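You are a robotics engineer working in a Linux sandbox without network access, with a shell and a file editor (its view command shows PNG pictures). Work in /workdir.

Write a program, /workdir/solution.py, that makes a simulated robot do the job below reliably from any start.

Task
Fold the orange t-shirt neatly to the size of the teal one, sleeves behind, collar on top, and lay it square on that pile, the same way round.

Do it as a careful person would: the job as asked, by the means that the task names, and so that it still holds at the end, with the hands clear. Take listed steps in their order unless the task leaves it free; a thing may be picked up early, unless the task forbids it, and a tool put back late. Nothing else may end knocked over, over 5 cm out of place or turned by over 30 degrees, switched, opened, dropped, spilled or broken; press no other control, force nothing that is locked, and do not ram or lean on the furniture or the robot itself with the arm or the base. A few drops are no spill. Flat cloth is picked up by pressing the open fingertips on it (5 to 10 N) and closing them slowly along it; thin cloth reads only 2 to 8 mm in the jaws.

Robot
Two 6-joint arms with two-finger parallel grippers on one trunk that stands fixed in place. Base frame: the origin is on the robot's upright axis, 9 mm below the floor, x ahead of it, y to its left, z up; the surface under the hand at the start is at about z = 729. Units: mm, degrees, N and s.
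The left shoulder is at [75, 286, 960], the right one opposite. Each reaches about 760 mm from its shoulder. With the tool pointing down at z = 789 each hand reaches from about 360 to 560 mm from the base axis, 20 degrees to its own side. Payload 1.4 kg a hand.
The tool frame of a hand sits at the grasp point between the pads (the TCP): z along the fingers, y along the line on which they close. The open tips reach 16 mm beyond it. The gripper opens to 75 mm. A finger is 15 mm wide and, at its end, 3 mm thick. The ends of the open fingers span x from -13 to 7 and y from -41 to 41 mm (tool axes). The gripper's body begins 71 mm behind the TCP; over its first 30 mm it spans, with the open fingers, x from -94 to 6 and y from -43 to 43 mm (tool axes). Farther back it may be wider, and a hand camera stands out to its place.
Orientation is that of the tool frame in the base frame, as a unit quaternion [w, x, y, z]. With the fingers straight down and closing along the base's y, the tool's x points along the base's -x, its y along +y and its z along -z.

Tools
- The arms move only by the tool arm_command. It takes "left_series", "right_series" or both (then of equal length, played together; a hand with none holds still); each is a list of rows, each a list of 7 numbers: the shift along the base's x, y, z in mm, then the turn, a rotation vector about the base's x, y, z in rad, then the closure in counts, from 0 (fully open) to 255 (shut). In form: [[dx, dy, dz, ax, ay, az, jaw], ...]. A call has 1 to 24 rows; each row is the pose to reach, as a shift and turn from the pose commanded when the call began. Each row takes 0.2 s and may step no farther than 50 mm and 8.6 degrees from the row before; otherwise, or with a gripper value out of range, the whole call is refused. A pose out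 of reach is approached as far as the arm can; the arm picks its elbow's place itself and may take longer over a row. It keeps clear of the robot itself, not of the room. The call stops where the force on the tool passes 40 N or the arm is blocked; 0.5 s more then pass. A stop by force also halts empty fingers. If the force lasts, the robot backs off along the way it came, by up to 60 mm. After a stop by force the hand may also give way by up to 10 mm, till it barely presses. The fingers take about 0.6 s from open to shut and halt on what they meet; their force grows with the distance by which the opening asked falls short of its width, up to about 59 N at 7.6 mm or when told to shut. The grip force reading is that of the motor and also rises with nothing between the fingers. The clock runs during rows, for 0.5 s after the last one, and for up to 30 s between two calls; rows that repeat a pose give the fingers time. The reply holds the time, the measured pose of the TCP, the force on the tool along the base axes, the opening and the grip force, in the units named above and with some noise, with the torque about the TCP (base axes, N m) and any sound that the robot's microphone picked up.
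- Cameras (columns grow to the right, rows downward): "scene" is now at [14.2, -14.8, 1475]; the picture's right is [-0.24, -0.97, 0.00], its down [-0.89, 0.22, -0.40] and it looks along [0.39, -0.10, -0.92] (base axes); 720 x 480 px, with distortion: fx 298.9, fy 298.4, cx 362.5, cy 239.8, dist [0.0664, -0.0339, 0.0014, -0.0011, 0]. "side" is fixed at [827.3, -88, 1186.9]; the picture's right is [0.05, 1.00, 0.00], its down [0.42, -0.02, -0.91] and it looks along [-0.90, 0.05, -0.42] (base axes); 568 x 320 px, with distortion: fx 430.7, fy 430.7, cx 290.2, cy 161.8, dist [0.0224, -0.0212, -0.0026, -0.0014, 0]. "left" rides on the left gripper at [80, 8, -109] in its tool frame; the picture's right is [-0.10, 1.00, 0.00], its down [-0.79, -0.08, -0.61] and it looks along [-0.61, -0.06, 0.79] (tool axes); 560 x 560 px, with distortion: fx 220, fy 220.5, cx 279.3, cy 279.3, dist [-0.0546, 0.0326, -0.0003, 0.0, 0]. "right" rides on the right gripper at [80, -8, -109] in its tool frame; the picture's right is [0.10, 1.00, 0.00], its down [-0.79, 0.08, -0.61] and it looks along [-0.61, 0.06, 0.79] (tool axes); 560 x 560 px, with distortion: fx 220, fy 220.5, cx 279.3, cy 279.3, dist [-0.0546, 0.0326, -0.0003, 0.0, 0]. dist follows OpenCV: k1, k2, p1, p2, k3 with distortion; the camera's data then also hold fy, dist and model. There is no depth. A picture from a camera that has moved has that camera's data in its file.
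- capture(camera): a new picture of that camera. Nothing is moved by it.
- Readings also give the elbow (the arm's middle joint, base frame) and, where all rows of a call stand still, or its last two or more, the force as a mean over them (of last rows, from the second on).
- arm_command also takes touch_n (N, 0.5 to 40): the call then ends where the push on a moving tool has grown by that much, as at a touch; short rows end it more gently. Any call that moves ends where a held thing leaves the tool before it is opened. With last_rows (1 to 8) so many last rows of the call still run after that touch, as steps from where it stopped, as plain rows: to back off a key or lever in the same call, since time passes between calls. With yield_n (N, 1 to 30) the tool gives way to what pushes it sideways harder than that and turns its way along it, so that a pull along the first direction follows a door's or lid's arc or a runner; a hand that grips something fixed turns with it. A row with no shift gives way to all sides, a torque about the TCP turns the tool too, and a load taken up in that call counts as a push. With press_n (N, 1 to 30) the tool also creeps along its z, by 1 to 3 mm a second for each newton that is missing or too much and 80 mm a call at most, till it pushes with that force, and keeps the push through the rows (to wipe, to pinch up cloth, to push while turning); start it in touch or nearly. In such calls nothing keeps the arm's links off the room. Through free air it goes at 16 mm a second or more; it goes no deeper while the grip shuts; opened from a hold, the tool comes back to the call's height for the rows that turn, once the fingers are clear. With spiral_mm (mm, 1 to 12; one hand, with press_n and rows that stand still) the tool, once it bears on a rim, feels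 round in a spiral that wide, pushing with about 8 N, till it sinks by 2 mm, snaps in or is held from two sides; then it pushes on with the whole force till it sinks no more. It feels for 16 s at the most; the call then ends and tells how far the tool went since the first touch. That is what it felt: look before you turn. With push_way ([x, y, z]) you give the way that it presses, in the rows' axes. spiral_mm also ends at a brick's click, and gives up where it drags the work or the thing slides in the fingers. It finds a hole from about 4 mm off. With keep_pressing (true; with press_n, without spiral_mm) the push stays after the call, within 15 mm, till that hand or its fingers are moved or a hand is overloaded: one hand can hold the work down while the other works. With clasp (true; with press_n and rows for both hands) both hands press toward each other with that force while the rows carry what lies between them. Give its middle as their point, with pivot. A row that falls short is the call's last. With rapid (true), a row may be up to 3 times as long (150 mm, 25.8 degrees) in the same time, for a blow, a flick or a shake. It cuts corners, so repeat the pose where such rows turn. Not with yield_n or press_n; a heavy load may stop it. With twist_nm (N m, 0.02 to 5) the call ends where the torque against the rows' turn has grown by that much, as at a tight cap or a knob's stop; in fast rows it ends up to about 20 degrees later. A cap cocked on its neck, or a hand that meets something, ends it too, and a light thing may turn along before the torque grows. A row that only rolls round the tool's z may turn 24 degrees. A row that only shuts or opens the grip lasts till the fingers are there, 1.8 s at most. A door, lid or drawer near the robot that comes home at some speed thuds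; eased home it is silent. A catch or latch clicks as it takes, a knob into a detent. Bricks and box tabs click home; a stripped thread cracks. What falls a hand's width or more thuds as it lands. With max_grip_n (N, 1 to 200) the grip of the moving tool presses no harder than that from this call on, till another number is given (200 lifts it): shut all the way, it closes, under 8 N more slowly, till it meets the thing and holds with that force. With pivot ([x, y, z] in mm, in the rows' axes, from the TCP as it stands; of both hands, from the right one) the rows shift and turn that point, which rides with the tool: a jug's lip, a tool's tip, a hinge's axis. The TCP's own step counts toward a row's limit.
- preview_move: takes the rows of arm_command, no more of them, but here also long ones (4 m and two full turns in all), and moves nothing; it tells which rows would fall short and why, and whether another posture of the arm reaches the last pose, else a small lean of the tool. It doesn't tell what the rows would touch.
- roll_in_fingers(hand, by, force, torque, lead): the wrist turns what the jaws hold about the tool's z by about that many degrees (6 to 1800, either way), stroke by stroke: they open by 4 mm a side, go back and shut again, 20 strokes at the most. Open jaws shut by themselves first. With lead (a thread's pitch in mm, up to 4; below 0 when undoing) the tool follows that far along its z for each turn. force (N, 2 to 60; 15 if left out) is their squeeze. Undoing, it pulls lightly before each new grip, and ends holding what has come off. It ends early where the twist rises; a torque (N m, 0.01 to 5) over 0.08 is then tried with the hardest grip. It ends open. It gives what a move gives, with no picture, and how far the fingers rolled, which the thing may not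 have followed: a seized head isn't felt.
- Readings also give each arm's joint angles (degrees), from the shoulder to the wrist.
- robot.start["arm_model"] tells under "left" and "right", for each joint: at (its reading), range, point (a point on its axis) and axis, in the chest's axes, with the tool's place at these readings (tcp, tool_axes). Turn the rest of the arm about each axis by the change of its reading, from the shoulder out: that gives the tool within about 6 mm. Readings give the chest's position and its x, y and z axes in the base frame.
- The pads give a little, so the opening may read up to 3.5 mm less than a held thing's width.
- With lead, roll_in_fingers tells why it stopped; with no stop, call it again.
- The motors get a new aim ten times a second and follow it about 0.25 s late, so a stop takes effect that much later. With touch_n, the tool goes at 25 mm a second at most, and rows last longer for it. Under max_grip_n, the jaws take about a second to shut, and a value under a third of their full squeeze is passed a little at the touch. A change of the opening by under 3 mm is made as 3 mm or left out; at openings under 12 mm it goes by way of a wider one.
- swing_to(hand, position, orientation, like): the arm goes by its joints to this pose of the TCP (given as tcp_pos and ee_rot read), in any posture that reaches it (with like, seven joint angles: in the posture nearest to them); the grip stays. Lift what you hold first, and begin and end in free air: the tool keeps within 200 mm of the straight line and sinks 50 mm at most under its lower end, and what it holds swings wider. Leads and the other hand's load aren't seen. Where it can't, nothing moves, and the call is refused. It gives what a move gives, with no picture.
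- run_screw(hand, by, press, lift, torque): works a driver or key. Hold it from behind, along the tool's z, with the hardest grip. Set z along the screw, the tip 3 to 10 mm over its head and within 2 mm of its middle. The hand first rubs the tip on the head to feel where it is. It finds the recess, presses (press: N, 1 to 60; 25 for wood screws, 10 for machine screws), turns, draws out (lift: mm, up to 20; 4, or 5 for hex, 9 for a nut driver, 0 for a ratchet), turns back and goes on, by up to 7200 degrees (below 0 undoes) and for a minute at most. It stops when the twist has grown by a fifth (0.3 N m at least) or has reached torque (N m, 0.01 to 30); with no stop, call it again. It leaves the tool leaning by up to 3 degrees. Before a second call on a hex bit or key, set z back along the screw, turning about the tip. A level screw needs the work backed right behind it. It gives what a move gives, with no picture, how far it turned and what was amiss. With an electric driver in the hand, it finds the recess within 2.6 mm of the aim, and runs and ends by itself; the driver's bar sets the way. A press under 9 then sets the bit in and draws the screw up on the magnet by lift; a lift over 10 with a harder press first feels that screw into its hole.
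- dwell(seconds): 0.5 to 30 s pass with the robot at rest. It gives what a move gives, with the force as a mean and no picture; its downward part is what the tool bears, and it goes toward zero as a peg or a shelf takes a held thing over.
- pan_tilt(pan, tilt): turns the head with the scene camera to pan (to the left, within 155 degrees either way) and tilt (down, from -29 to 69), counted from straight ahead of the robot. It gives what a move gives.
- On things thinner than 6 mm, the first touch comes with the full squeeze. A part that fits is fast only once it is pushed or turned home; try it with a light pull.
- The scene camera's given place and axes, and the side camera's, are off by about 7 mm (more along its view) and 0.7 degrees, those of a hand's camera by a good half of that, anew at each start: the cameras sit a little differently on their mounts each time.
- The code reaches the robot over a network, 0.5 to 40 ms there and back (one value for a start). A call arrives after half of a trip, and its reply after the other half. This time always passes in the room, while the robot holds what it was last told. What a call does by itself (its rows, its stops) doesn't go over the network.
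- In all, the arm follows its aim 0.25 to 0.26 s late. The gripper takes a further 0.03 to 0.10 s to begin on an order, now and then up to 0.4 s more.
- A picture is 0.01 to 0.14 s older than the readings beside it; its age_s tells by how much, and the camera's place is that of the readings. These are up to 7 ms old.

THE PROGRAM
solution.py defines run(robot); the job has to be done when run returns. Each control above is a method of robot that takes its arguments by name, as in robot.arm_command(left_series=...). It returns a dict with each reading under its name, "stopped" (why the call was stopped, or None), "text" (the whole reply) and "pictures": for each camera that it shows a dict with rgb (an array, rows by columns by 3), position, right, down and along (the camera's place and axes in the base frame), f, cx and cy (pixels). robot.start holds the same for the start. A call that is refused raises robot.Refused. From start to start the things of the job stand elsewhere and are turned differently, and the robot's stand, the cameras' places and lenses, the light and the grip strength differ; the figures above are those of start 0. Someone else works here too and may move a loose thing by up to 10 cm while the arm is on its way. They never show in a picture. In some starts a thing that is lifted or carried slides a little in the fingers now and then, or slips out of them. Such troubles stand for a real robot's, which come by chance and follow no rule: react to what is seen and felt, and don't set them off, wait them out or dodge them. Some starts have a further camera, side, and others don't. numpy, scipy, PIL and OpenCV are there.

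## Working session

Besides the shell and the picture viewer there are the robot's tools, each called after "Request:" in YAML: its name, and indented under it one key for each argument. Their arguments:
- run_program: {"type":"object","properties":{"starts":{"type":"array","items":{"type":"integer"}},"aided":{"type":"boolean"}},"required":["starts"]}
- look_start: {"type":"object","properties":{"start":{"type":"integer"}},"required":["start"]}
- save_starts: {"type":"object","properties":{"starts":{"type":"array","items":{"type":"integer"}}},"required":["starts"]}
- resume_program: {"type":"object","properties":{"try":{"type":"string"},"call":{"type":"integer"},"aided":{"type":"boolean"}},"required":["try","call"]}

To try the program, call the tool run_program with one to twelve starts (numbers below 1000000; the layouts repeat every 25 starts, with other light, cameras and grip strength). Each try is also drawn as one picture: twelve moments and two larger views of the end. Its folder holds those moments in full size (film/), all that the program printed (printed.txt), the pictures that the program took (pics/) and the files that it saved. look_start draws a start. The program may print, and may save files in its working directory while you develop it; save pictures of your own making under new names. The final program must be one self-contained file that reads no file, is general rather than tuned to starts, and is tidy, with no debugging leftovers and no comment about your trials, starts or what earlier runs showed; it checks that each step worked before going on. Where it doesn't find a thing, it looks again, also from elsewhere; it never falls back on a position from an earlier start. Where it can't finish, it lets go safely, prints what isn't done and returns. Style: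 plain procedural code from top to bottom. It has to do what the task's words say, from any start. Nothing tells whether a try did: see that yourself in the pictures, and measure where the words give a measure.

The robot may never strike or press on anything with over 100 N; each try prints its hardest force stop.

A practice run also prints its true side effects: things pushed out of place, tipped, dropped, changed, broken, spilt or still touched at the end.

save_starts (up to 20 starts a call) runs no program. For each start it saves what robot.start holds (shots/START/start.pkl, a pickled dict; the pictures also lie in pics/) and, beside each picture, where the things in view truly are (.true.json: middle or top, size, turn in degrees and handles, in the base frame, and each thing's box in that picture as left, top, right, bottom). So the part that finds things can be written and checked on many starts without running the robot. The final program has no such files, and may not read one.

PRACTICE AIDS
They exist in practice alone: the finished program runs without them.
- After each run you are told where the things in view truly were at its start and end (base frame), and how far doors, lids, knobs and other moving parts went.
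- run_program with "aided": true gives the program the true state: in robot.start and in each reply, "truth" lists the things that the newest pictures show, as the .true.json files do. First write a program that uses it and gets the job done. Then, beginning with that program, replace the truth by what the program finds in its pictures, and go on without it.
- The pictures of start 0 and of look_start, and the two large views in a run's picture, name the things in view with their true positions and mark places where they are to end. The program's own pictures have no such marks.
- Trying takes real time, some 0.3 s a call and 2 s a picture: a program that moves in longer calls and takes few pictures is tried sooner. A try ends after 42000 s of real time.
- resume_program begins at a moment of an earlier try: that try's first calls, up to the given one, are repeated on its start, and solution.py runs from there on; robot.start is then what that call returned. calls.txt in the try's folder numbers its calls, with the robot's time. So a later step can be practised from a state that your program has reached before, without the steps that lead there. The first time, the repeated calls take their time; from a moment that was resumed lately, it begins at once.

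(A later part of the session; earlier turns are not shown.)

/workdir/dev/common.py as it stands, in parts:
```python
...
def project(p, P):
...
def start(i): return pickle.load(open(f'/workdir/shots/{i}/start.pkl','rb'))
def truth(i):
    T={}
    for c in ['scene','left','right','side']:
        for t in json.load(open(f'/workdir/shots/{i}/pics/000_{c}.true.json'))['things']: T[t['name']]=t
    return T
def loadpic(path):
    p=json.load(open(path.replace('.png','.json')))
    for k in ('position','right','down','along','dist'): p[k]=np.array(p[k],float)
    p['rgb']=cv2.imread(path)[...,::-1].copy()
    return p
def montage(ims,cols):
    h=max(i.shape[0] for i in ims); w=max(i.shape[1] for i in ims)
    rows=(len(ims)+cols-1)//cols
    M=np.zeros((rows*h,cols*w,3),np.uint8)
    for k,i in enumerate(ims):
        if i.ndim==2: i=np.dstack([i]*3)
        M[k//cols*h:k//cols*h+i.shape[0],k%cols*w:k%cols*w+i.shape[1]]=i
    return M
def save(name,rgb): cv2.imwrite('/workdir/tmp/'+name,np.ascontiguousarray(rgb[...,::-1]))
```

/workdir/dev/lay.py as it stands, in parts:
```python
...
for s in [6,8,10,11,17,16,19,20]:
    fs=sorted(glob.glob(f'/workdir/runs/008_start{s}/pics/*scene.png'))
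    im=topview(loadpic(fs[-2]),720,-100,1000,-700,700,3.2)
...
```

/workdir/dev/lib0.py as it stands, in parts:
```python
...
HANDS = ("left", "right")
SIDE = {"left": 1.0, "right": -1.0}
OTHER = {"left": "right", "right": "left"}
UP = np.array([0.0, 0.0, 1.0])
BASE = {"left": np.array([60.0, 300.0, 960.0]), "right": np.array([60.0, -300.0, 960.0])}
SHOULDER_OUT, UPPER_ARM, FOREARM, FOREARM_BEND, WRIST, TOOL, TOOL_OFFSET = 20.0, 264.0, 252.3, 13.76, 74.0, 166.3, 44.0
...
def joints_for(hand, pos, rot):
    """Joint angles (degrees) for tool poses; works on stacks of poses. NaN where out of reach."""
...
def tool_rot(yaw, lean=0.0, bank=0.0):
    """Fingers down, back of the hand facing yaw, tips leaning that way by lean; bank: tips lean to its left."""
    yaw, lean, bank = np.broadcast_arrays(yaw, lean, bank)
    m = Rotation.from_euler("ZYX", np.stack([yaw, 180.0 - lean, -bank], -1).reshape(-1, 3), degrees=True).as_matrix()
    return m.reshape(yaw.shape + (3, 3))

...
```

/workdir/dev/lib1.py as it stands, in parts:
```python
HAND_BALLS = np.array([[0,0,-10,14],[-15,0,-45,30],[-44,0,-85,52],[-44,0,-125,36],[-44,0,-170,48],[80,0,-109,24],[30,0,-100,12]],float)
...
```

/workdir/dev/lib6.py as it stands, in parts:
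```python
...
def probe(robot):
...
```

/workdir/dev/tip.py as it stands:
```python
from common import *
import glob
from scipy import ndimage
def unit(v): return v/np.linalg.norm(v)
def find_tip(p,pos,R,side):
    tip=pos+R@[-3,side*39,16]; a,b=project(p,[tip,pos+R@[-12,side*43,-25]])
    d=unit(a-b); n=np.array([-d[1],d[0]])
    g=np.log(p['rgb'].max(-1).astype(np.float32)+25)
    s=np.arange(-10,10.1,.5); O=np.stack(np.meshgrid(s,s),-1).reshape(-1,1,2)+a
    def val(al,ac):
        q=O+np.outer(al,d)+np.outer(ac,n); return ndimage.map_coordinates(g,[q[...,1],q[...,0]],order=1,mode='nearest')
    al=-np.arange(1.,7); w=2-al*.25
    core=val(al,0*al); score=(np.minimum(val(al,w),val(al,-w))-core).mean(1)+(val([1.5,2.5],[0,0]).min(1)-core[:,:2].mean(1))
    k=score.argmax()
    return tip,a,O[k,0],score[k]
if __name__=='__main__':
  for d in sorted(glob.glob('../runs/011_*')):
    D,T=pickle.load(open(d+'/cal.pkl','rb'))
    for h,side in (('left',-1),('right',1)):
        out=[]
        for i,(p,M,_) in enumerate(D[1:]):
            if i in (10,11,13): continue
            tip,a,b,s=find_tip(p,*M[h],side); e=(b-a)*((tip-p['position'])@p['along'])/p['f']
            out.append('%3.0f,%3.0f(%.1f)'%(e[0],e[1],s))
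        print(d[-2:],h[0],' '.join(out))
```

View /workdir/tmp/m.png

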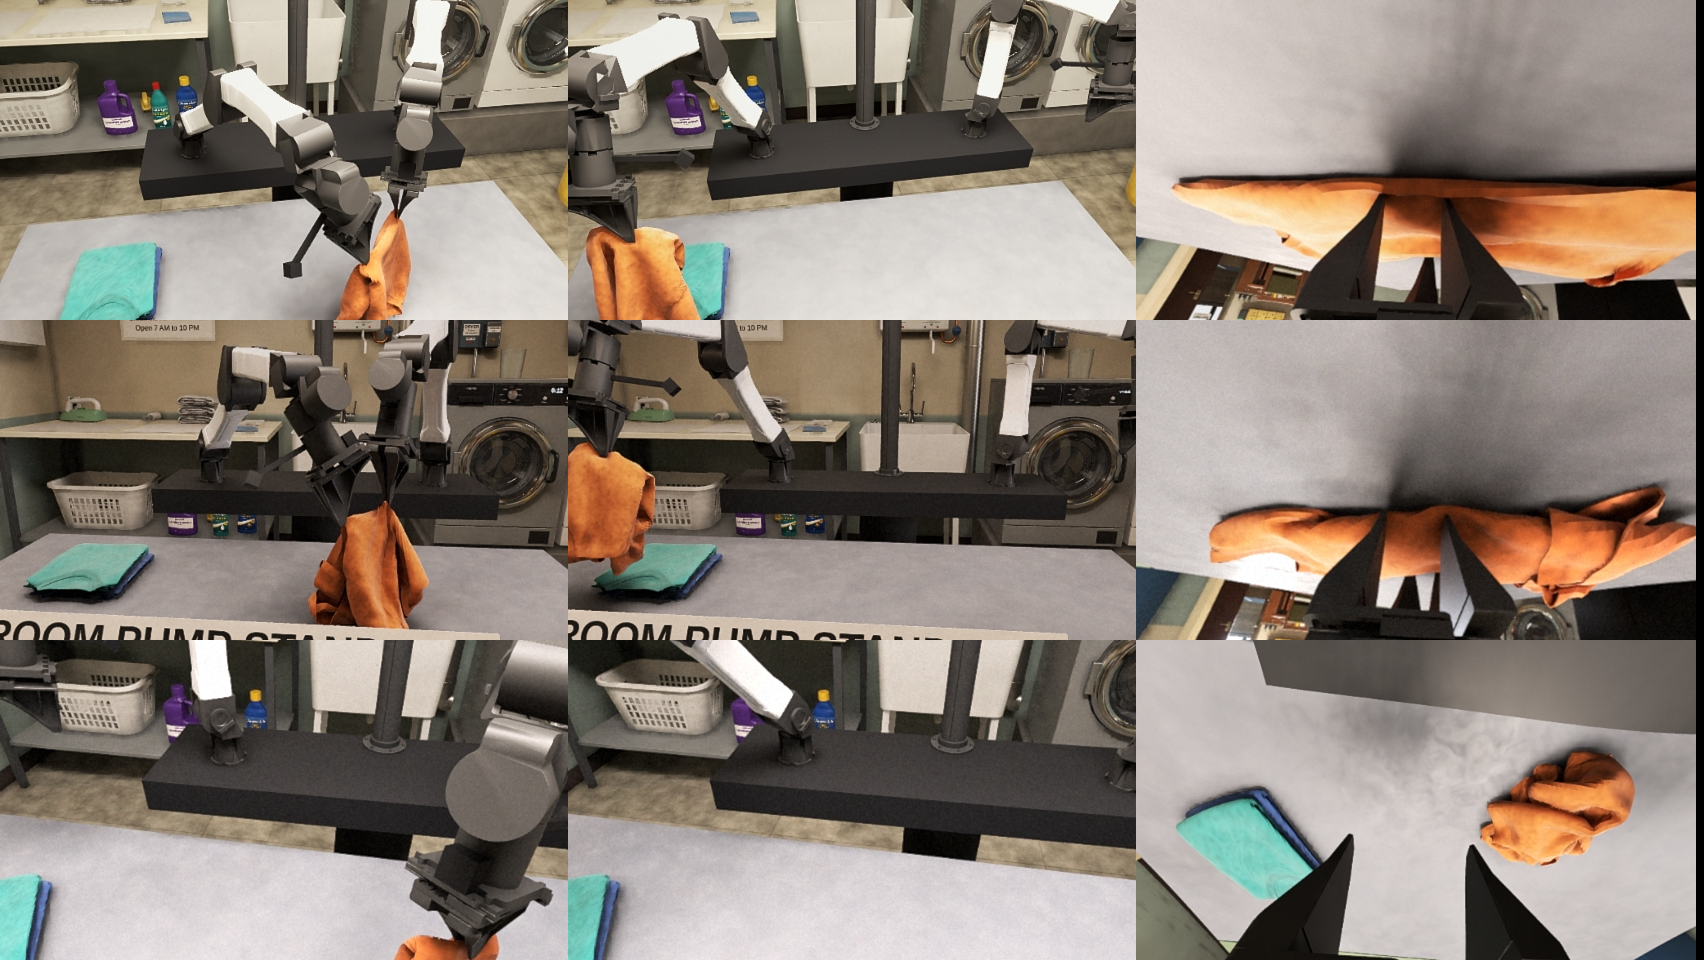

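```bash
cd /workdir/dev
python3 -c "
import cv2
im=cv2.imread('/workdir/runs/014_start64/film.png'); print(im.shape); cv2.imwrite('/workdir/tmp/m.png',im[im.shape[0]//2:])
"; grep "stopped in" ../runs/014_start39/log.txt | cut -c150-600
```

```text
(1000, 1280, 3)
5.8deg F [-2.5, -1.5, 0.7] w 2.9 g 53 stopped in row 3 (left hand): the held thing left the tool; the commanded pose is now the measured one ['stopped in row 3 (left hand): the held thing left the tool; the commanded pose is now the measured one']
```

View /workdir/tmp/m.png

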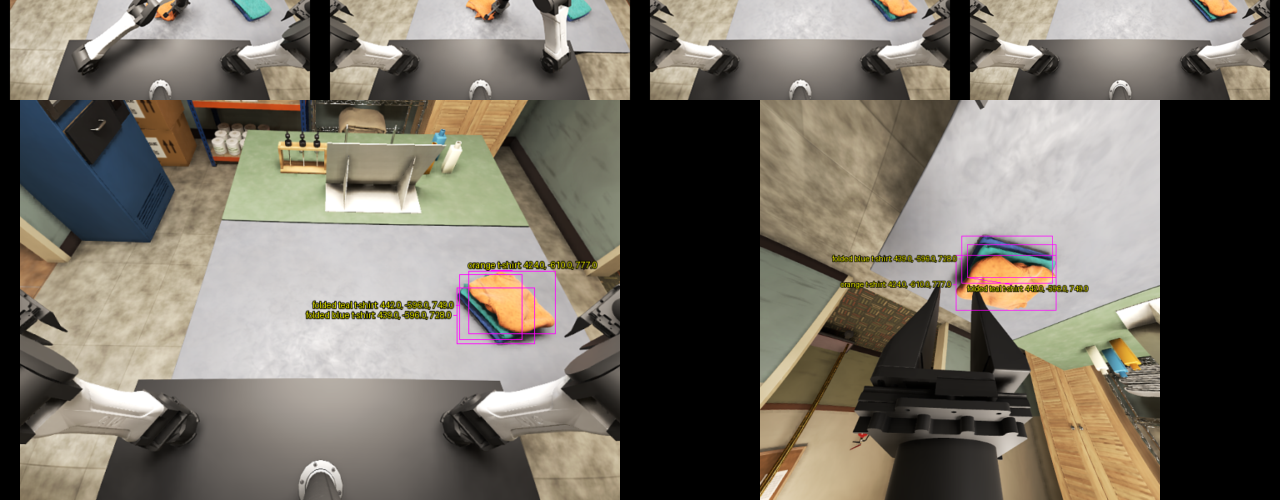

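```bash
cd /workdir/dev; cat > pr.py <<'E'
exec(open('lib0.py').read()+open('lib1.py').read())
import pickle,re
D=pickle.load(open('../runs/014_start89/probe.pkl','rb'))
print(D[0][2][:500]); print(D[1][2][:300])
S=[]
for P,R,t in D:
    m=re.findall(r'row (\d+): the arm would meet the other arm',t)
    if m:
        k=min(map(int,m))-1
        if k>0: S.append(({h:(P[h][k]+P[h][k-1])/2 for h in HANDS},R))
print(len(S),len(D))
def balls(h,p,R,B):
    q=np.radians(joints_for(h,p,R)); out=np.array([np.cos(q[0]),np.sin(q[0]),0]); w=lambda a:np.sin(a)*out+np.cos(a)*UP
    e=BASE[h]+20*out+264*w(q[1]); wr=e+FOREARM*w(q[1]+q[2]-np.radians(13.76))
    return np.vstack([p+B[:,:3]@R.T,[wr,wr*.75+e*.25,wr*.5+e*.5]]),np.r_[B[:,3],45,40,40]
def dist(P,R,B):
    a,ra=balls('left',P['left'],R['left'],B); b,rb=balls('right',P['right'],R['right'],B)
    d=np.linalg.norm(a[:,None]-b,axis=-1)-ra[:,None]-rb
    return d.min(),tuple(sorted(map(int,np.unravel_index(d.argmin(),d.shape))))
if __name__=='__main__':
    r=[dist(P,R,HAND_BALLS) for P,R in S]; d=np.array([x[0] for x in r]); print(np.percentile(d,[0,5,25,50,75,95,100]).round())
    for k in sorted({x[1] for x in r}): 
        v=[x[0] for x in r if x[1]==k]; print(k,len(v),np.percentile(v,[0,50,100]).round())
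E
python3 pr.py
```

```text
left hand would fall short: row 21 (row 21: the arm would meet the other arm; short by 4.0 mm and 0.0 degrees; another posture of the arm reaches the last pose)
every row is in reach
122 400
[-60. -26.  -9.   3.  16.  36.  52.]
(2, 2) 75 [-43.   2.  52.]
(2, 5) 37 [-60.  -2.  46.]
(4, 4) 4 [26. 38. 45.]
(5, 5) 3 [-6. 12. 17.]
(7, 8) 2 [ 4. 11. 19.]
(7, 9) 1 [-22. -22. -22.]
```

```bash
cd /workdir/dev; cat > pr2.py <<'E'
from pr import *
from scipy.optimize import least_squares
free=[({h:P[h][-1] for h in HANDS},R) for P,R,t in D if 'every row' in t]; print(len(free))
def mk(x): return np.array([[0,0,-10,x[0]],[x[1],x[2],x[3],x[4]],[x[1],-x[2],x[3],x[4]],[x[5],x[6],x[7],x[8]],[x[5],-x[6],x[7],x[8]],[-44,0,-125,x[9]],[-44,0,-170,x[10]],[x[11],0,x[12],x[13]],[30,0,-105,x[14]],[-20,0,-45,x[15]]])
x0=np.array([20,-75,25,-85,30,-15,25,-85,30,40,60,80,-109,30,20,30.])
def res(x):
    B=mk(x); return np.r_[[dist(P,R,B)[0] for P,R in S],[min(0,dist(P,R,B)[0]) for P,R in free],(x-x0)*.2]
r=least_squares(res,x0,loss='soft_l1',f_scale=4,max_nfev=25,diff_step=.01); print(mk(r.x).round()); print(np.percentile(r.fun[:len(S)],[0,5,25,50,75,95,100]).round(),np.percentile(r.fun[len(S):-16],[0,2,5,25]).round())
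import collections
print(collections.Counter(re.sub(r'[\d.]+','N',t)[:110] for _,_,t in D).most_common(8))
E
python3 pr2.py | tail -n +3
```

```text
122 400
271
[[   0.    0.  -10.   -3.]
 [-147.   35.  -78.   16.]
 [-147.  -35.  -78.   16.]
 [ -25.  122.  -44.   10.]
 [ -25. -122.  -44.   10.]
 [ -44.    0. -125.   -3.]
 [ -44.    0. -170.   18.]
 [ 134.    0. -111.   16.]
 [  30.    0. -105.   11.]
 [ -20.    0.  -45.   24.]]
[-22. -13.  -3.   2.  10.  19.  28.] [-81. -64. -55. -22.]
[('every row is in reach', 271), ('left hand would fall short: row N (row N: the arm would meet the other arm; short by N mm and N degrees; anoth', 91), ('right hand would fall short: row N (row N: the arm would meet the other arm; short by N mm and N degrees; anot', 26), ('left hand would fall short: row N (row N: the arm would meet the other arm; short by N mm and N degrees; no cl', 4), ("left hand would fall short: row N, N, N, N, N, N, N, N, N, N, N, N, N (row N: the arm would meet the robot's b", 2), ("left hand would fall short: row N, N, N, N, N, N, N, N, N (row N: the arm would meet the robot's body; short b", 1), ('right hand would fall short: row N (row N: the arm would meet the other arm; short by N mm and N degrees; no c', 1), ("left hand would fall short: row N, N (row N: the arm would meet the robot's body; short by N mm and N degrees;", 1)]
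```

```bash
cd /workdir/dev; cat > pr2.py <<'E'
from pr import *
from scipy.optimize import least_squares
S=[];free=[]
for P,R,t in D:
    for h in HANDS:
        o=OTHER[h]; l=[x for x in t.split('\n') if x.startswith(h)]; m=re.findall(r'row (\d+): the arm would meet the other arm',l[0]) if l else []
        mkp=lambda p:({h:p,o:np.array([400,SIDE[o]*220,850.])},{h:R[h],o:tool_rot(0,10)})
        if m:
            k=int(m[0])-1
            if k>0: S.append(mkp((P[h][k]+P[h][k-1])/2))
        elif not l: free+=[mkp(P[h][0]),mkp(P[h][-1])]
free=[f for f in free if dist(*f,HAND_BALLS)<70]; print(len(S),len(free))
print(np.percentile([dist(P,R,HAND_BALLS)[0] for P,R in S],[0,5,25,50,75,95,100]).round())
def mk(x): return np.array([[0,0,-10,x[0]],[x[1],x[2],x[3],x[4]],[x[1],-x[2],x[3],x[4]],[x[5],x[6],x[7],x[8]],[x[5],-x[6],x[7],x[8]],[-44,0,-125,x[9]],[-44,0,-170,x[10]],[x[11],0,x[12],x[13]],[30,0,-105,x[14]],[-20,0,-45,x[15]]])
x0=np.array([20,-75,25,-85,30,-15,25,-85,30,40,60,80,-109,30,20,30.])
def res(x):
    B=mk(x); return np.r_[[dist(P,R,B)[0] for P,R in S],[min(0,dist(P,R,B)[0]) for P,R in free],(x-x0)*.2]
r=least_squares(res,x0,loss='soft_l1',f_scale=4,max_nfev=25,diff_step=.01); print(mk(r.x).round().tolist()); print(np.percentile(r.fun[:len(S)],[0,5,25,50,75,95,100]).round(),np.percentile(r.fun[len(S):-16],[0,2,5,25]).round())
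E
python3 pr2.py | tail -n +4
```

```text
Traceback (most recent call last):
  File "/workdir/dev/pr2.py", line 12, in <module>
    free=[f for f in free if dist(*f,HAND_BALLS)<70]; print(len(S),len(free))
                             ^^^^^^^^^^^^^^^^^^^^^^
TypeError: '<' not supported between instances of 'tuple' and 'int'
```

```bash
cd /workdir/dev; sed -i 's/dist(\*f,HAND_BALLS)<70/dist(*f,HAND_BALLS)[0]<70/' pr2.py; python3 pr2.py | tail -n +4
```

```text
122 120
[  9.  56. 102. 166. 232. 286. 331.]
[[0.0, 0.0, -10.0, -4.0], [-127.0, 206.0, -60.0, 52.0], [-127.0, -206.0, -60.0, 52.0], [78.0, 222.0, -105.0, 46.0], [78.0, -222.0, -105.0, 46.0], [-44.0, 0.0, -125.0, 8.0], [-44.0, 0.0, -170.0, -6.0], [98.0, 0.0, -106.0, -17.0], [30.0, 0.0, -105.0, -12.0], [-20.0, 0.0, -45.0, 10.0]]
[-58. -32.  -8.   2.  13.  39.  51.] [-26. -17. -14.   0.]
```

```bash
cd /workdir/dev; cat > pr3.py <<'E'
from pr import *
print(np.percentile([dist({h:P[h][-1] for h in HANDS},R,HAND_BALLS)[0] for P,R,t in D if 'every row' in t],[0,5,25,50,75,95,100]).round())
for P,R,t in D[:40]:
    d=[dist({h:P[h][k] for h in HANDS},R,HAND_BALLS) for k in range(24)]
    print([round(x[0]) for x in d[3::4]],d[-1][1],re.sub(r'hand would fall short|the arm would meet|another posture of the arm reaches the last pose','',t)[:110].replace('\n','|'))
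E
python3 pr3.py | tail -n +4
```

```text
[-99. -79. -55. -43. -28. -12.  11.]
[163, 131, 92, 52, 13, -27] (2, 2) left : row 21 (row 21:  the other arm; short by 4.0 mm and 0.0 degrees; )
[176, 136, 96, 56, 17, -23] (2, 2) every row is in reach
[99, 72, 50, 29, -6, -45] (2, 2) every row is in reach
[72, 37, 7, -12, -33, -65] (4, 4) right : row 13 (row 13:  the other arm; short by 5.0 mm and 0.0 degrees; )
[141, 116, 88, 53, 16, -20] (2, 2) left : row 1, 2, 3, 4, 5, 6, 7, 8, 9 (row 1:  the robot's body; short by 106.0 mm and 9.0 degrees; )
[135, 95, 55, 15, -25, -65] (2, 2) left : row 17 (row 17:  the other arm; short by 4.0 mm and 0.0 degrees; )
[171, 131, 91, 51, 11, -29] (2, 2) every row is in reach
[130, 90, 50, 10, -29, -67] (2, 2) every row is in reach
[136, 97, 57, 19, -19, -53] (2, 2) every row is in reach
[111, 73, 36, 3, -20, -24] (2, 6) every row is in reach
[88, 48, 8, -31, -70, -90] (2, 2) every row is in reach
[102, 63, 23, -14, -37, -76] (4, 4) every row is in reach
[113, 74, 35, -2, -32, -38] (2, 5) every row is in reach
[141, 101, 61, 22, -16, -52] (2, 2) left : row 19 (row 19:  the other arm; short by 3.0 mm and 0.0 degrees; )
[128, 88, 48, 9, -31, -70] (2, 2) every row is in reach
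[160, 120, 80, 40, 0, -38] (5, 5) every row is in reach
[148, 108, 68, 29, -10, -48] (2, 2) right : row 17 (row 17:  the other arm; short by 5.0 mm and 0.0 degrees; )
[74, 48, 21, -15, -52, -78] (2, 2) every row is in reach
[134, 94, 54, 15, -25, -64] (2, 2) every row is in reach
[161, 121, 81, 41, 2, -36] (2, 2) every row is in reach
[156, 132, 104, 65, 25, -14] (2, 2) every row is in reach
[68, 29, -7, -37, -36, -68] (4, 4) every row is in reach
[158, 118, 79, 39, -1, -39] (2, 2) every row is in reach
[158, 118, 78, 38, -2, -42] (2, 2) left : row 19 (row 19:  the other arm; short by 5.0 mm and 0.0 degrees; )
[142, 102, 62, 23, -15, -51] (2, 2) every row is in reach
[119, 79, 39, 1, -36, -52] (2, 5) every row is in reach
[153, 117, 83, 44, 5, -34] (2, 2) right : row 18 (row 18:  the other arm; short by 5.0 mm and 0.0 degrees; )
[174, 136, 98, 62, 30, 4] (2, 5) every row is in reach
[98, 58, 18, -22, -62, -99] (2, 2) every row is in reach
[96, 56, 16, -24, -63, -93] (2, 2) every row is in reach
[164, 124, 84, 44, 4, -36] (2, 2) left : row 23 (row 23:  the other arm; short by 6.0 mm and 0.0 degrees; )
[152, 123, 84, 45, 7, -28] (2, 2) left : row 17 (row 17:  the other arm; short by 5.0 mm and 0.0 degrees; )
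[117, 79, 43, 10, -13, -27] (2, 6) every row is in reach
[171, 131, 92, 52, 13, -26] (2, 2) left : row 24 (row 24:  the other arm; short by 3.0 mm and 0.0 degrees; )
[122, 83, 44, 6, -29, -46] (2, 5) every row is in reach
[175, 136, 97, 58, 20, -15] (2, 2) left : row 24 (row 24:  the other arm; short by 4.0 mm and 0.0 degrees; )
[135, 96, 57, 19, -17, -49] (2, 2) every row is in reach
[130, 91, 51, 13, -21, -41] (4, 4) left : row 16 (row 16:  the other arm; short by 3.0 mm and 0.0 degrees; )
[121, 82, 42, 3, -34, -67] (2, 2) every row is in reach
[157, 117, 77, 37, -2, -40] (2, 2) every row is in reach
```

```bash
cd /workdir/dev
cat > v1.py <<'E'
import sys,glob
from common import *
ims=[]
for s in range(25):
    t=truth(s)['folded teal t-shirt']; c=np.array(t['centre']); a=np.radians(t['yaw']+90); up=np.array([np.cos(a),np.sin(a),0]); lat=np.array([-up[1],up[0],0])
    G=c-up*114; F=c+up*114
    print(s,c[:2],t['yaw']+90,'G',G[:2].round(),'rG',[round(np.hypot(G[0]-60,G[1]-y)) for y in (300,-300)],'rF',[round(np.hypot(F[0]-60,F[1]-y)) for y in (300,-300)])
    fs=sorted(glob.glob(f'/workdir/runs/008_start{s}/pics/*scene.png'))[1:2] or sorted(glob.glob(f'/workdir/runs/014_start{s}/pics/*scene.png'))[1:2]
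    if not fs: continue
    p=loadpic(fs[0]); U,V=np.meshgrid(np.arange(140,-140,-1.),np.arange(160,-160,-1.))
    uv=project(p,c+[0,0,10]+U[...,None]*lat+V[...,None]*up).astype(np.float32)
    im=cv2.remap(p['rgb'],uv[...,0],uv[...,1],cv2.INTER_CUBIC); cv2.rectangle(im,(140-94,160-114),(140+94,160+114),(255,0,0),1); cv2.putText(im,str(s),(3,14),0,0.5,(0,0,0),1); ims.append(im)
save('m.png',montage(ims,6))
E
python3 v1.py
```

```text
0 [ 385. -482.] 0.0 G [ 271. -482.] rG [810, 279] rF [897, 475]
1 [ 266. -283.] -31.0 G [ 168. -224.] rG [535, 132] rF [710, 307]
2 [ 357. -204.] -42.0 G [ 272. -128.] rG [478, 273] rF [695, 382]
3 [ 417. -384.] 27.0 G [ 315. -436.] rG [779, 289] rF [781, 460]Traceback (most recent call last):
  File "/workdir/dev/v1.py", line 5, in <module>
    t=truth(s)['folded teal t-shirt']; c=np.array(t['centre']); a=np.radians(t['yaw']+90); up=np.array([np.cos(a),np.sin(a),0]); lat=np.array([-up[1],up[0],0])
      ~~~~~~~~^^^^^^^^^^^^^^^^^^^^^^^
KeyError: 'folded teal t-shirt'
```

View /workdir/tmp/m.png

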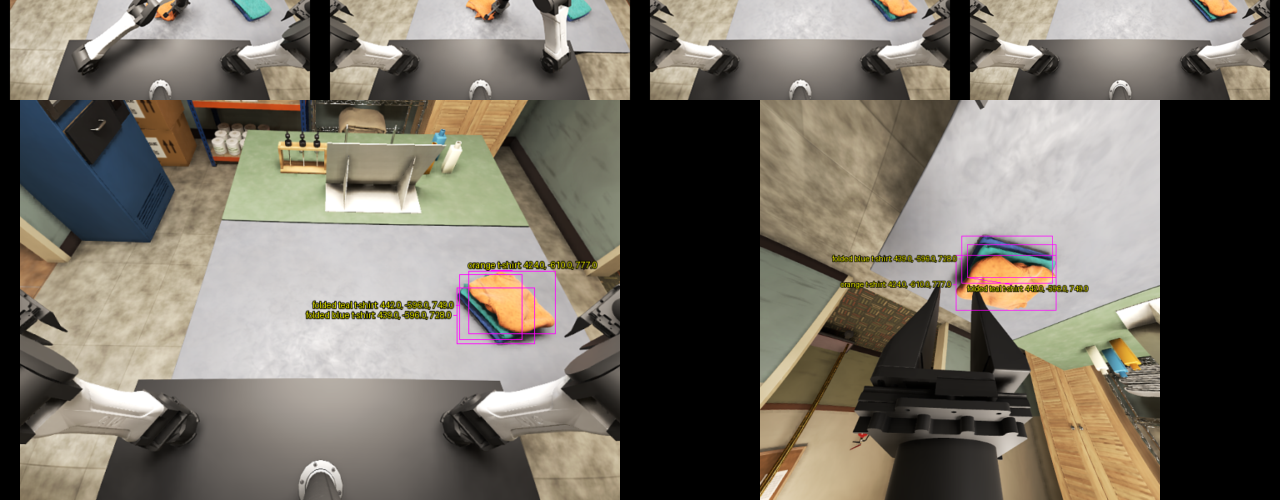

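```bash
cd /workdir/dev; sed -i "s/^for s in range(25):/for s in range(25):\n    if 'folded teal t-shirt' not in truth(s): print(s,'unseen'); continue/" v1.py; python3 v1.py | tail -n +5
```

```text
4 unseen
5 [ 432. -363.] 8.0 G [ 319. -379.] rG [727, 271] rF [809, 487]
6 [ 365. -252.] -30.0 G [ 266. -195.] rG [536, 231] rF [731, 404]
7 [ 418. -330.] 23.0 G [ 313. -375.] rG [720, 264] rF [746, 463]
8 [ 150. -403.] -31.0 G [  52. -344.] rG [644, 45] rF [785, 248]
9 [ 261. -183.] -46.0 G [ 182. -101.] rG [419, 233] rF [631, 282]
10 [ 335. -465.] -55.0 G [ 270. -372.] rG [704, 222] rF [923, 427]
11 [ 304. -325.] -17.0 G [ 195. -292.] rG [607, 135] rF [747, 358]
12 [473. -75.] -22.0 G [367. -32.] rG [453, 408] rF [666, 550]
13 [ 207. -337.] -14.0 G [  96. -309.] rG [611, 38] rF [713, 266]
14 [ 442. -596.] 25.0 G [ 339. -644.] rG [984, 443] rF [977, 545]
15 [ 515. -638.] 29.0 G [ 415. -693.] rG [1055, 530] rF [1043, 623]
16 unseen
17 [ 313. -201.] -70.0 G [274. -94.] rG [448, 297] rF [675, 292]
18 [ 450. -296.] -30.0 G [ 351. -239.] rG [613, 298] rF [816, 492]
19 unseen
20 unseen
21 [ 458. -170.] -4.0 G [ 344. -162.] rG [542, 316] rF [700, 526]
22 [ 489. -416.] 27.0 G [ 387. -468.] rG [835, 368] rF [850, 534]
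23 [ 464. -458.] -20.0 G [ 357. -419.] rG [778, 320] rF [947, 548]
24 [ 262. -382.] -36.0 G [ 170. -315.] rG [625, 111] rF [805, 330]
```

View /workdir/tmp/m.png

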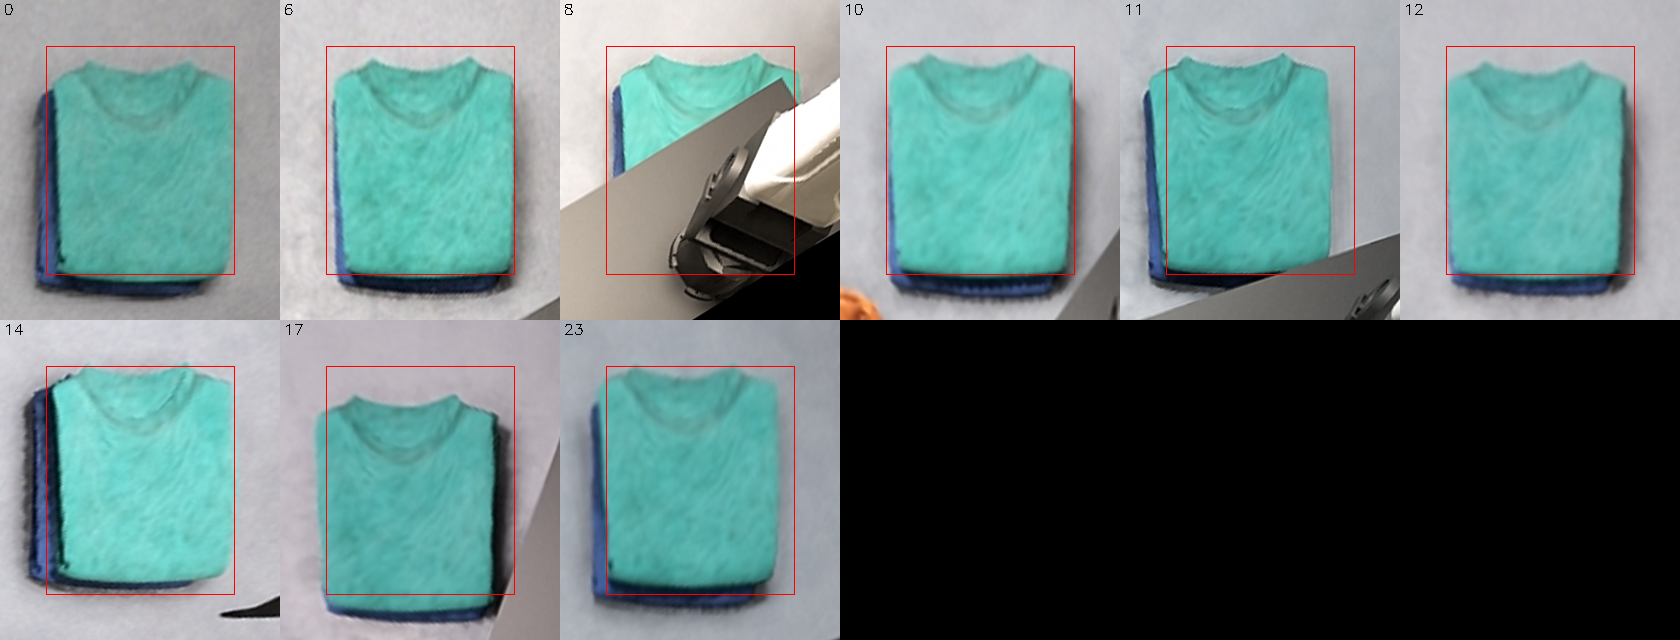

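```bash
mkdir -p /workdir/dev/old && cd /workdir/dev && mv e[0-9]*.py lib*.py pr*.py tip.py old/
cat > a_motion.py <<'E'
"""Folds the orange t-shirt and lays it on the pile of folded shirts.

Lengths are in mm, angles in degrees, places in the robot's base frame.
"""
import cv2
import numpy as np
from scipy import ndimage
from scipy.optimize import least_squares
from scipy.spatial.transform import Rotation

# ---------------------------------------------------------------- the robot

HANDS = ("left", "right")
SIDE = {"left": 1.0, "right": -1.0}
UP = np.array([0.0, 0.0, 1.0])
BASE = {"left": np.array([60.0, 300.0, 960.0]), "right": np.array([60.0, -300.0, 960.0])}
SHOULDER_OUT, UPPER_ARM, FOREARM, FOREARM_BEND = 20.0, 264.0, 252.3, 13.76
WRIST, TOOL, TOOL_OFFSET = 74.0, 166.3, 44.0
JOINT_LOW = np.array([-140.0, -85.0, 20.0, -86.0, -84.0, -115.0])
JOINT_HIGH = np.array([140.0, 115.0, 165.0, 86.0, 84.0, 115.0])
TIP = np.array([-3.0, 0.0, 13.0])  # middle of the fingertips, in tool axes
# The hand's bulk as balls (x, y, z in tool axes, radius): fingers, body, wrist, camera.
HAND_BALLS = np.array([[0, 0, -10, 14], [-15, 0, -45, 30], [-44, 0, -85, 52], [-44, 0, -125, 36],
                       [-44, 0, -170, 48], [80, 0, -109, 24], [30, 0, -100, 12]], float)
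SHELF_MIDDLE = np.array([-50.0, 0.0, 863.0])  # the shelf that carries the arms
SHELF_HALF = np.array([200.0, 420.0, 30.0])


# ---------------------------------------------------------------- geometry

def unit(v):
    return v / (np.linalg.norm(v, axis=-1, keepdims=True) + 1e-12)


def wrap(angle):
    return (angle + 180.0) % 360.0 - 180.0


def heading(v):
    return np.degrees(np.arctan2(v[..., 1], v[..., 0]))


def way(angle):
    return np.stack([np.cos(np.radians(angle)), np.sin(np.radians(angle))], -1)


def at(xy, z):
    return np.array([xy[0], xy[1], z], float)


def over(value, limit=0.0):
    return np.maximum(0.0, value - limit)


def placed(points, pose):
    """Points (to the left, ahead) of a frame (x, y, heading), as places on the table."""
    points, pose = np.asarray(points, float), np.asarray(pose, float)
    return (pose[..., :2] + points[..., :1] * way(pose[..., 2] + 90)
            + points[..., 1:2] * way(pose[..., 2]))


def local(places, pose):
    """The reverse of placed."""
    return (places - pose[:2]) @ np.stack([way(pose[2] + 90), way(pose[2])], -1)


def angle_between(rots, others):
    """The turn from each orientation of one stack to each of another."""
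    trace = rots.reshape(-1, 9) @ others.reshape(-1, 9).T
    return np.degrees(np.arccos(np.clip((trace - 1) / 2, -1, 1)))


def turned(axis, angle):
    return Rotation.from_rotvec(np.multiply.outer(angle, axis), degrees=True).as_matrix()


def tool_rot(yaw, lean=0.0, bank=0.0):
    """Fingers down, the back of the hand facing yaw; the tips lean that way, and bank to its left."""
    yaw, lean, bank = np.broadcast_arrays(yaw, lean, bank)
    angles = np.stack([yaw, 180.0 - lean, -bank], -1).reshape(-1, 3)
    return Rotation.from_euler("ZYX", angles, degrees=True).as_matrix().reshape(yaw.shape + (3, 3))


def joints_for(hand, pos, rot):
    """Joint angles for a stack of tool poses; beyond reach the elbow angle leaves its range."""
    x, z = rot[..., 0], rot[..., 2]
    wrist = pos - TOOL * z - TOOL_OFFSET * x - BASE[hand]
    yaw = np.arctan2(wrist[..., 1], wrist[..., 0])
    out = np.stack([np.cos(yaw), np.sin(yaw), 0 * yaw], -1)
    pitch = np.arctan2((z * out).sum(-1), z[..., 2]) % (2 * np.pi)
    bank = np.arcsin(np.clip((z * np.cross(UP, out)).sum(-1), -1, 1))
    r = np.hypot(wrist[..., 0], wrist[..., 1]) - SHOULDER_OUT - WRIST * np.sin(pitch)
    h = wrist[..., 2] - WRIST * np.cos(pitch)
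    c = (r * r + h * h - UPPER_ARM ** 2 - FOREARM ** 2) / (2 * UPPER_ARM * FOREARM)
    bend = np.arccos(np.clip(c, -1, 1)) - over(c, 1)
    shoulder = np.arctan2(r, h) - np.arctan2(FOREARM * np.sin(bend), UPPER_ARM + FOREARM * np.cos(bend))
    elbow = bend + np.radians(FOREARM_BEND)
    x0 = np.cos(pitch)[..., None] * out - np.sin(pitch)[..., None] * UP
    roll = np.arctan2((np.cross(x0, x) * z).sum(-1), (x0 * x).sum(-1))
    return np.degrees(np.stack([yaw, shoulder, elbow, pitch - shoulder - elbow, bank, roll], -1))


def pose_for(hand, joints):
    """The tool pose at these joint angles."""
    yaw, shoulder, elbow, flex, bank, roll = np.radians(joints)
    out = np.array([np.cos(yaw), np.sin(yaw), 0])
    pitch = shoulder + elbow + flex
    slopes = np.array([shoulder, shoulder + elbow - np.radians(FOREARM_BEND), pitch, pitch + np.pi / 2])
    upper, fore, link, x0 = np.outer(np.sin(slopes), out) + np.outer(np.cos(slopes), UP)
    wrist = BASE[hand] + SHOULDER_OUT * out + UPPER_ARM * upper + FOREARM * fore + WRIST * link
    z = np.cos(bank) * link + np.sin(bank) * np.cross(UP, out)
    x = np.cos(roll) * x0 + np.sin(roll) * np.cross(z, x0)
    return wrist + TOOL * z + TOOL_OFFSET * x, np.stack([x, np.cross(z, x), z], -1)


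def joint_room(hand, pos, rot):
    """How far the tightest joint is from its end."""
    joints = joints_for(hand, pos, rot)
    return np.minimum(joints - JOINT_LOW, JOINT_HIGH - joints).min(-1)


def ball_places(pos, rot):
    return pos[..., None, :] + np.einsum("...ij,kj->...ki", rot, HAND_BALLS[:, :3])


# ---------------------------------------------------------------- moving the arms
# A stance is (place of the TCP, orientation, opening). job["aim"] holds each hand's commanded one.

def measured(job, hand):
    w, x, y, z = job["reply"][hand + "_ee_rot"]
    return np.array(job["reply"][hand + "_tcp_pos"], float), Rotation.from_quat([x, y, z, w]).as_matrix()


def tip_of(stance):
    return stance[0] + stance[1] @ TIP


def stance_at(tip, rot, gap):
    return tip - rot @ TIP, rot, gap


def rows_needed(start, goal, step, turn):
    share = max(np.linalg.norm(goal[0] - start[0]) / step, angle_between(start[1], goal[1]).item() / turn)
    return max(1, int(np.ceil(share)))


def line(start, goal, rows):
    """Evenly spaced stances that lead from one stance to another."""
    turn = Rotation.from_matrix(goal[1] @ start[1].T).as_rotvec()
    return [(start[0] + (goal[0] - start[0]) * s, Rotation.from_rotvec(turn * s).as_matrix() @ start[1], goal[2])
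            for s in np.arange(1, rows + 1) / rows]


def play(job, paths):
    """Takes the hands through equally long lists of stances. False if the robot stopped on the way."""
    rows = {hand: [job["aim"][hand]] for hand in paths}
    for goals in zip(*paths.values()):
        count = max(rows_needed(rows[hand][-1], goal, 125, 22) for hand, goal in zip(paths, goals))
        for hand, goal in zip(paths, goals):
            rows[hand] += line(rows[hand][-1], goal, count)
    series = {}
    for hand, (first, *rest) in rows.items():
        series[hand + "_series"] = [
            np.r_[pos - first[0], Rotation.from_matrix(rot @ first[1].T).as_rotvec(),
                  np.clip(255 * (1 - gap / 75), 0, 255)].tolist() for pos, rot, gap in rest[:24]]
    reply = job["reply"] = job["robot"].arm_command(**series, rapid=True)
    for hand, path in rows.items():
        pos, rot, gap = path[:25][-1]
        fell_short = (hand + " hand out of reach" in reply["text"]
                      and np.linalg.norm(measured(job, hand)[0] - pos) > 12)
        if reply["stopped"] or fell_short:
            pos, rot = measured(job, hand)
            job["adrift"].add(hand)
        job["aim"][hand] = (pos, rot, gap)
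    rest = {hand: path[25:] for hand, path in rows.items() if len(path) > 25}
    return not reply["stopped"] and (not rest or play(job, rest))


def set_gap(job, hands, gap):
    return play(job, {hand: [(*job["aim"][hand][:2], gap)] for hand in hands})


def travel(job, goals):
    """Moves through free air, by the joints, to a stance for each hand."""
    starts = {hand: joints_for(hand, *job["aim"][hand][:2]) for hand in goals}
    ends = {hand: joints_for(hand, *goals[hand][:2]) for hand in goals}
    pace = np.array([12, 12, 12, 18, 18, 20])
    count = 1 + int(max(np.linalg.norm((ends[hand] - starts[hand]) / pace) for hand in goals))
    return play(job, {hand: [(*pose_for(hand, joints), goals[hand][2])
                             for joints in np.linspace(starts[hand], ends[hand], count + 1)[1:]]
                      for hand in goals})


def park(job):
    """Takes both hands out of the scene camera's view of the table."""
    goals = {hand: (*pose_for(hand, [SIDE[hand] * 62, 0, 100, 70, 0, 0]), job["aim"][hand][2]) for hand in HANDS}
    if not travel(job, goals):
        travel(job, goals)
    for hand in sorted(job["adrift"]):
        x, y, z, w = Rotation.from_matrix(goals[hand][1]).as_quat().tolist()
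        job["reply"] = job["robot"].swing_to(hand=hand, position=goals[hand][0].tolist(), orientation=[w, x, y, z])
        job["aim"][hand] = goals[hand]
    job["adrift"].clear()
E
cat > b_vision.py <<'E'


# ---------------------------------------------------------------- seeing
# Pictures are redrawn as plan views: GRID holds the place on the table of each of their cells.

CELL = 2.0
CORNER = np.array([-200.0, -1000.0])
GRID = CORNER + CELL * np.stack(np.meshgrid(np.arange(750), np.arange(1000)), -1)


def project(picture, points):
    """The pixels at which a camera sees these points."""
    d = np.asarray(points, float) - picture["position"]
    depth = np.maximum(d @ picture["along"], 1e-3)
    x, y = d @ picture["right"] / depth, d @ picture["down"] / depth
    k1, k2, p1, p2, k3 = picture.get("dist", np.zeros(5))
    r2 = x * x + y * y
    radial = 1 + k1 * r2 + k2 * r2 ** 2 + k3 * r2 ** 3
    u = x * radial + 2 * p1 * x * y + p2 * (r2 + 2 * x * x)
    v = y * radial + p1 * (r2 + 2 * y * y) + 2 * p2 * x * y
    pixels = np.stack([picture["f"] * u + picture["cx"], picture.get("fy", picture["f"]) * v + picture["cy"]], -1)
    pixels[r2 > 2.6] = -1000
    return pixels


def resample(picture, places, height):
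    """The colours that the picture shows at a grid of places on a level plane."""
    pixels = project(picture, np.dstack([places, np.full(places.shape[:2], height)])).astype(np.float32)
    return cv2.remap(picture["rgb"], pixels[..., 0], pixels[..., 1], cv2.INTER_LINEAR).astype(np.float32)


def corrected(picture, fix):
    """The picture with its camera shifted and turned by fix, given in the camera's own axes."""
    axes = np.stack([picture["right"], picture["down"], picture["along"]], -1)
    right, down, along = (axes @ Rotation.from_rotvec(fix[3:6], degrees=True).as_matrix()).T
    return dict(picture, position=picture["position"] + axes @ fix[:3], right=right, down=down, along=along)


def look(job):
    return corrected(job["robot"].capture(camera="scene")["pictures"]["scene"], job["camera_fix"])


def find_fingertip(picture, pos, rot, side):
    """Where one open fingertip should be, the pixel at which it shows, and how clearly it does."""
    tip = pos + rot @ [5, side * 39, 15]
    end, root = project(picture, [tip, pos + rot @ [-12, side * 43, -25]])
    along = unit(end - root)
    back = -np.arange(1.0, 7.0)
    flank = 2 - back / 4
    probes = (np.outer(np.r_[back, back, back, 1.5, 2.5], along)
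              + np.outer(np.r_[0 * back, flank, -flank, 0, 0], [-along[1], along[0]]))
    shifts = np.arange(-15, 15.1, 0.5)
    tries = end + np.stack(np.meshgrid(shifts, shifts), -1).reshape(-1, 2)
    light = np.log(picture["rgb"].max(-1).astype(np.float32) + 25)
    seen = ndimage.map_coordinates(light, (tries[:, None] + probes).T[::-1], order=1, mode="nearest")
    finger, one_side, other_side, beyond = np.split(seen, [6, 12, 18])
    score = (np.minimum(one_side, other_side) - finger).mean(0) + beyond.min(0) - finger[:2].mean(0)
    return tip, tries[score.argmax()], score.max()


def calibrate_camera(job):
    """Finds how the scene camera sits on its mount by showing it the fingertips."""
    sightings = []
    for x, y, z, yaw, lean in [(400, 480, 885, 30, 0), (330, 330, 885, 10, 0), (520, 280, 885, 0, 5),
                               (460, 100, 885, 0, 5), (300, 130, 900, 0, 0), (400, 150, 1000, -20, 15)]:
        travel(job, {hand: (np.array([x, SIDE[hand] * y, z]), tool_rot(SIDE[hand] * yaw, lean), 75)
                     for hand in HANDS})
        picture = look(job)
        sightings += [(SIDE[hand], *find_fingertip(picture, *measured(job, hand), -SIDE[hand])) for hand in HANDS]
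    sides, tips, pixels, scores = map(np.array, zip(*sightings))
    weights = np.clip(scores - 0.5, 0, 1)[:, None]

    def misses(fix):
        shown = project(corrected(picture, fix), tips + np.outer(sides, [fix[6], fix[7], 0]))
        return np.r_[(weights * (shown - pixels)).ravel(), fix / [6, 6, 10, 0.6, 0.6, 0.6, 2.5, 2.5]]

    job["camera_fix"] = least_squares(misses, np.zeros(8), loss="soft_l1").x
E
cat > x_survey.py <<'E'

def run(robot):
    import pickle
    job={'robot':robot,'reply':robot.start,'adrift':set(),'camera_fix':np.zeros(8)}
    job['aim']={h:(*measured(job,h),75) for h in HANDS}
    job['reply']=robot.pan_tilt(pan=0,tilt=60); park(job)
    global find_fingertip
    ff=find_fingertip; S=[]
    def find_fingertip(*a): r=ff(*a); S.append((a[1:],r)); return r
    calibrate_camera(job); job['adrift'].add('left'); park(job)
    r=robot.capture(camera='scene')
    pickle.dump({'fix':job['camera_fix'],'pic':r['pictures']['scene'],'truth':r['truth'],'S':S},open('survey.pkl','wb'))
    if robot.start['pictures']['scene']['f']==298.9:
        travel(job,{'right':(np.array([400,-250,900.]),tool_rot(0,0),5)})
        rng=np.random.default_rng(1); out=[]; h='right'
        while len(out)<300:
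            y=rng.uniform(-400,-100); z=rng.uniform(765,830)
            R=tool_rot(rng.uniform(-40,40),rng.uniform(-65,20))@turned(UP,rng.choice([-1,1])*rng.uniform(30,115))
            P=np.array([[x,y,z] for x in np.linspace(310,80,24)])
            if joint_room(h,P[:12],np.array([R]*12)).min()<3: continue
            rows=[np.r_[p-job['aim'][h][0],Rotation.from_matrix(R@job['aim'][h][1].T).as_rotvec(),238].tolist() for p in P]
            out.append((P,R,robot.preview_move(right_series=rows)['text']))
        pickle.dump(out,open('probe.pkl','wb'))
E
cat > dbg.py <<'E'

import time as _time
class _Spy:
    def __init__(s,r): s.r=r; s.start=r.start; s.Refused=r.Refused; s.truth={t['name']:t for t in r.start.get('truth') or []}; s.n=0
    def __getattr__(s,name):
        def call(**k):
            t=_time.time(); s.n+=1; r=getattr(s.r,name)(**k)
            for x in r.get('truth') or []: s.truth[x['name']]=x
            if name=='capture':
                o=s.truth.get('orange t-shirt'); print('#%d capture'%s.n,k['camera'],(o['own_corners'],o['neck'],o['lies_open'],o['top_z']) if o else '')
            elif 'left_tcp_pos' in r:
                hs=[h for h in HANDS if h+'_series' in k or k.get('hand')==h]
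                extra=[l[:230] for l in r['text'].split('\n') if not l.startswith(('left_','right_','chest','head','clock','left joints','right joints','stops so far'))]
                print('#%d t%.1f %s n%d'%(s.n,r['clock'],name[:5],len(k.get(hs[0]+'_series',[])) if hs else 0),*['| %s %s F%s w%.1f'%(h[0],np.round(r[h+'_tcp_pos']).astype(int),np.round(r[h+'_wrist_force']).astype(int),r[h+'_grip_width']) for h in hs],*(['!!']+extra if extra else []))
            return r
        return call
_run=run
def run(robot):
    import sys, traceback
    np.set_printoptions(precision=1,suppress=True,linewidth=200)
    out=sys.stdout; sys.stdout=open('log.txt','w',buffering=1)
    try: _run(_Spy(robot))
    except Exception:
        traceback.print_exc(file=sys.stdout); print(traceback.format_exc()[-200:],file=out)
    finally: sys.stdout.close(); sys.stdout=out
E
cat > build.sh <<'E'
#!/bin/bash
cd /workdir/dev; cat [a-d]_*.py "$@" dbg.py > ../solution.py; python3 -c "import sys; sys.path.insert(0,'/workdir'); sys.dont_write_bytecode=True; import solution"
E
chmod +x build.sh; ./build.sh x_survey.py
```

```text
(no output)
```

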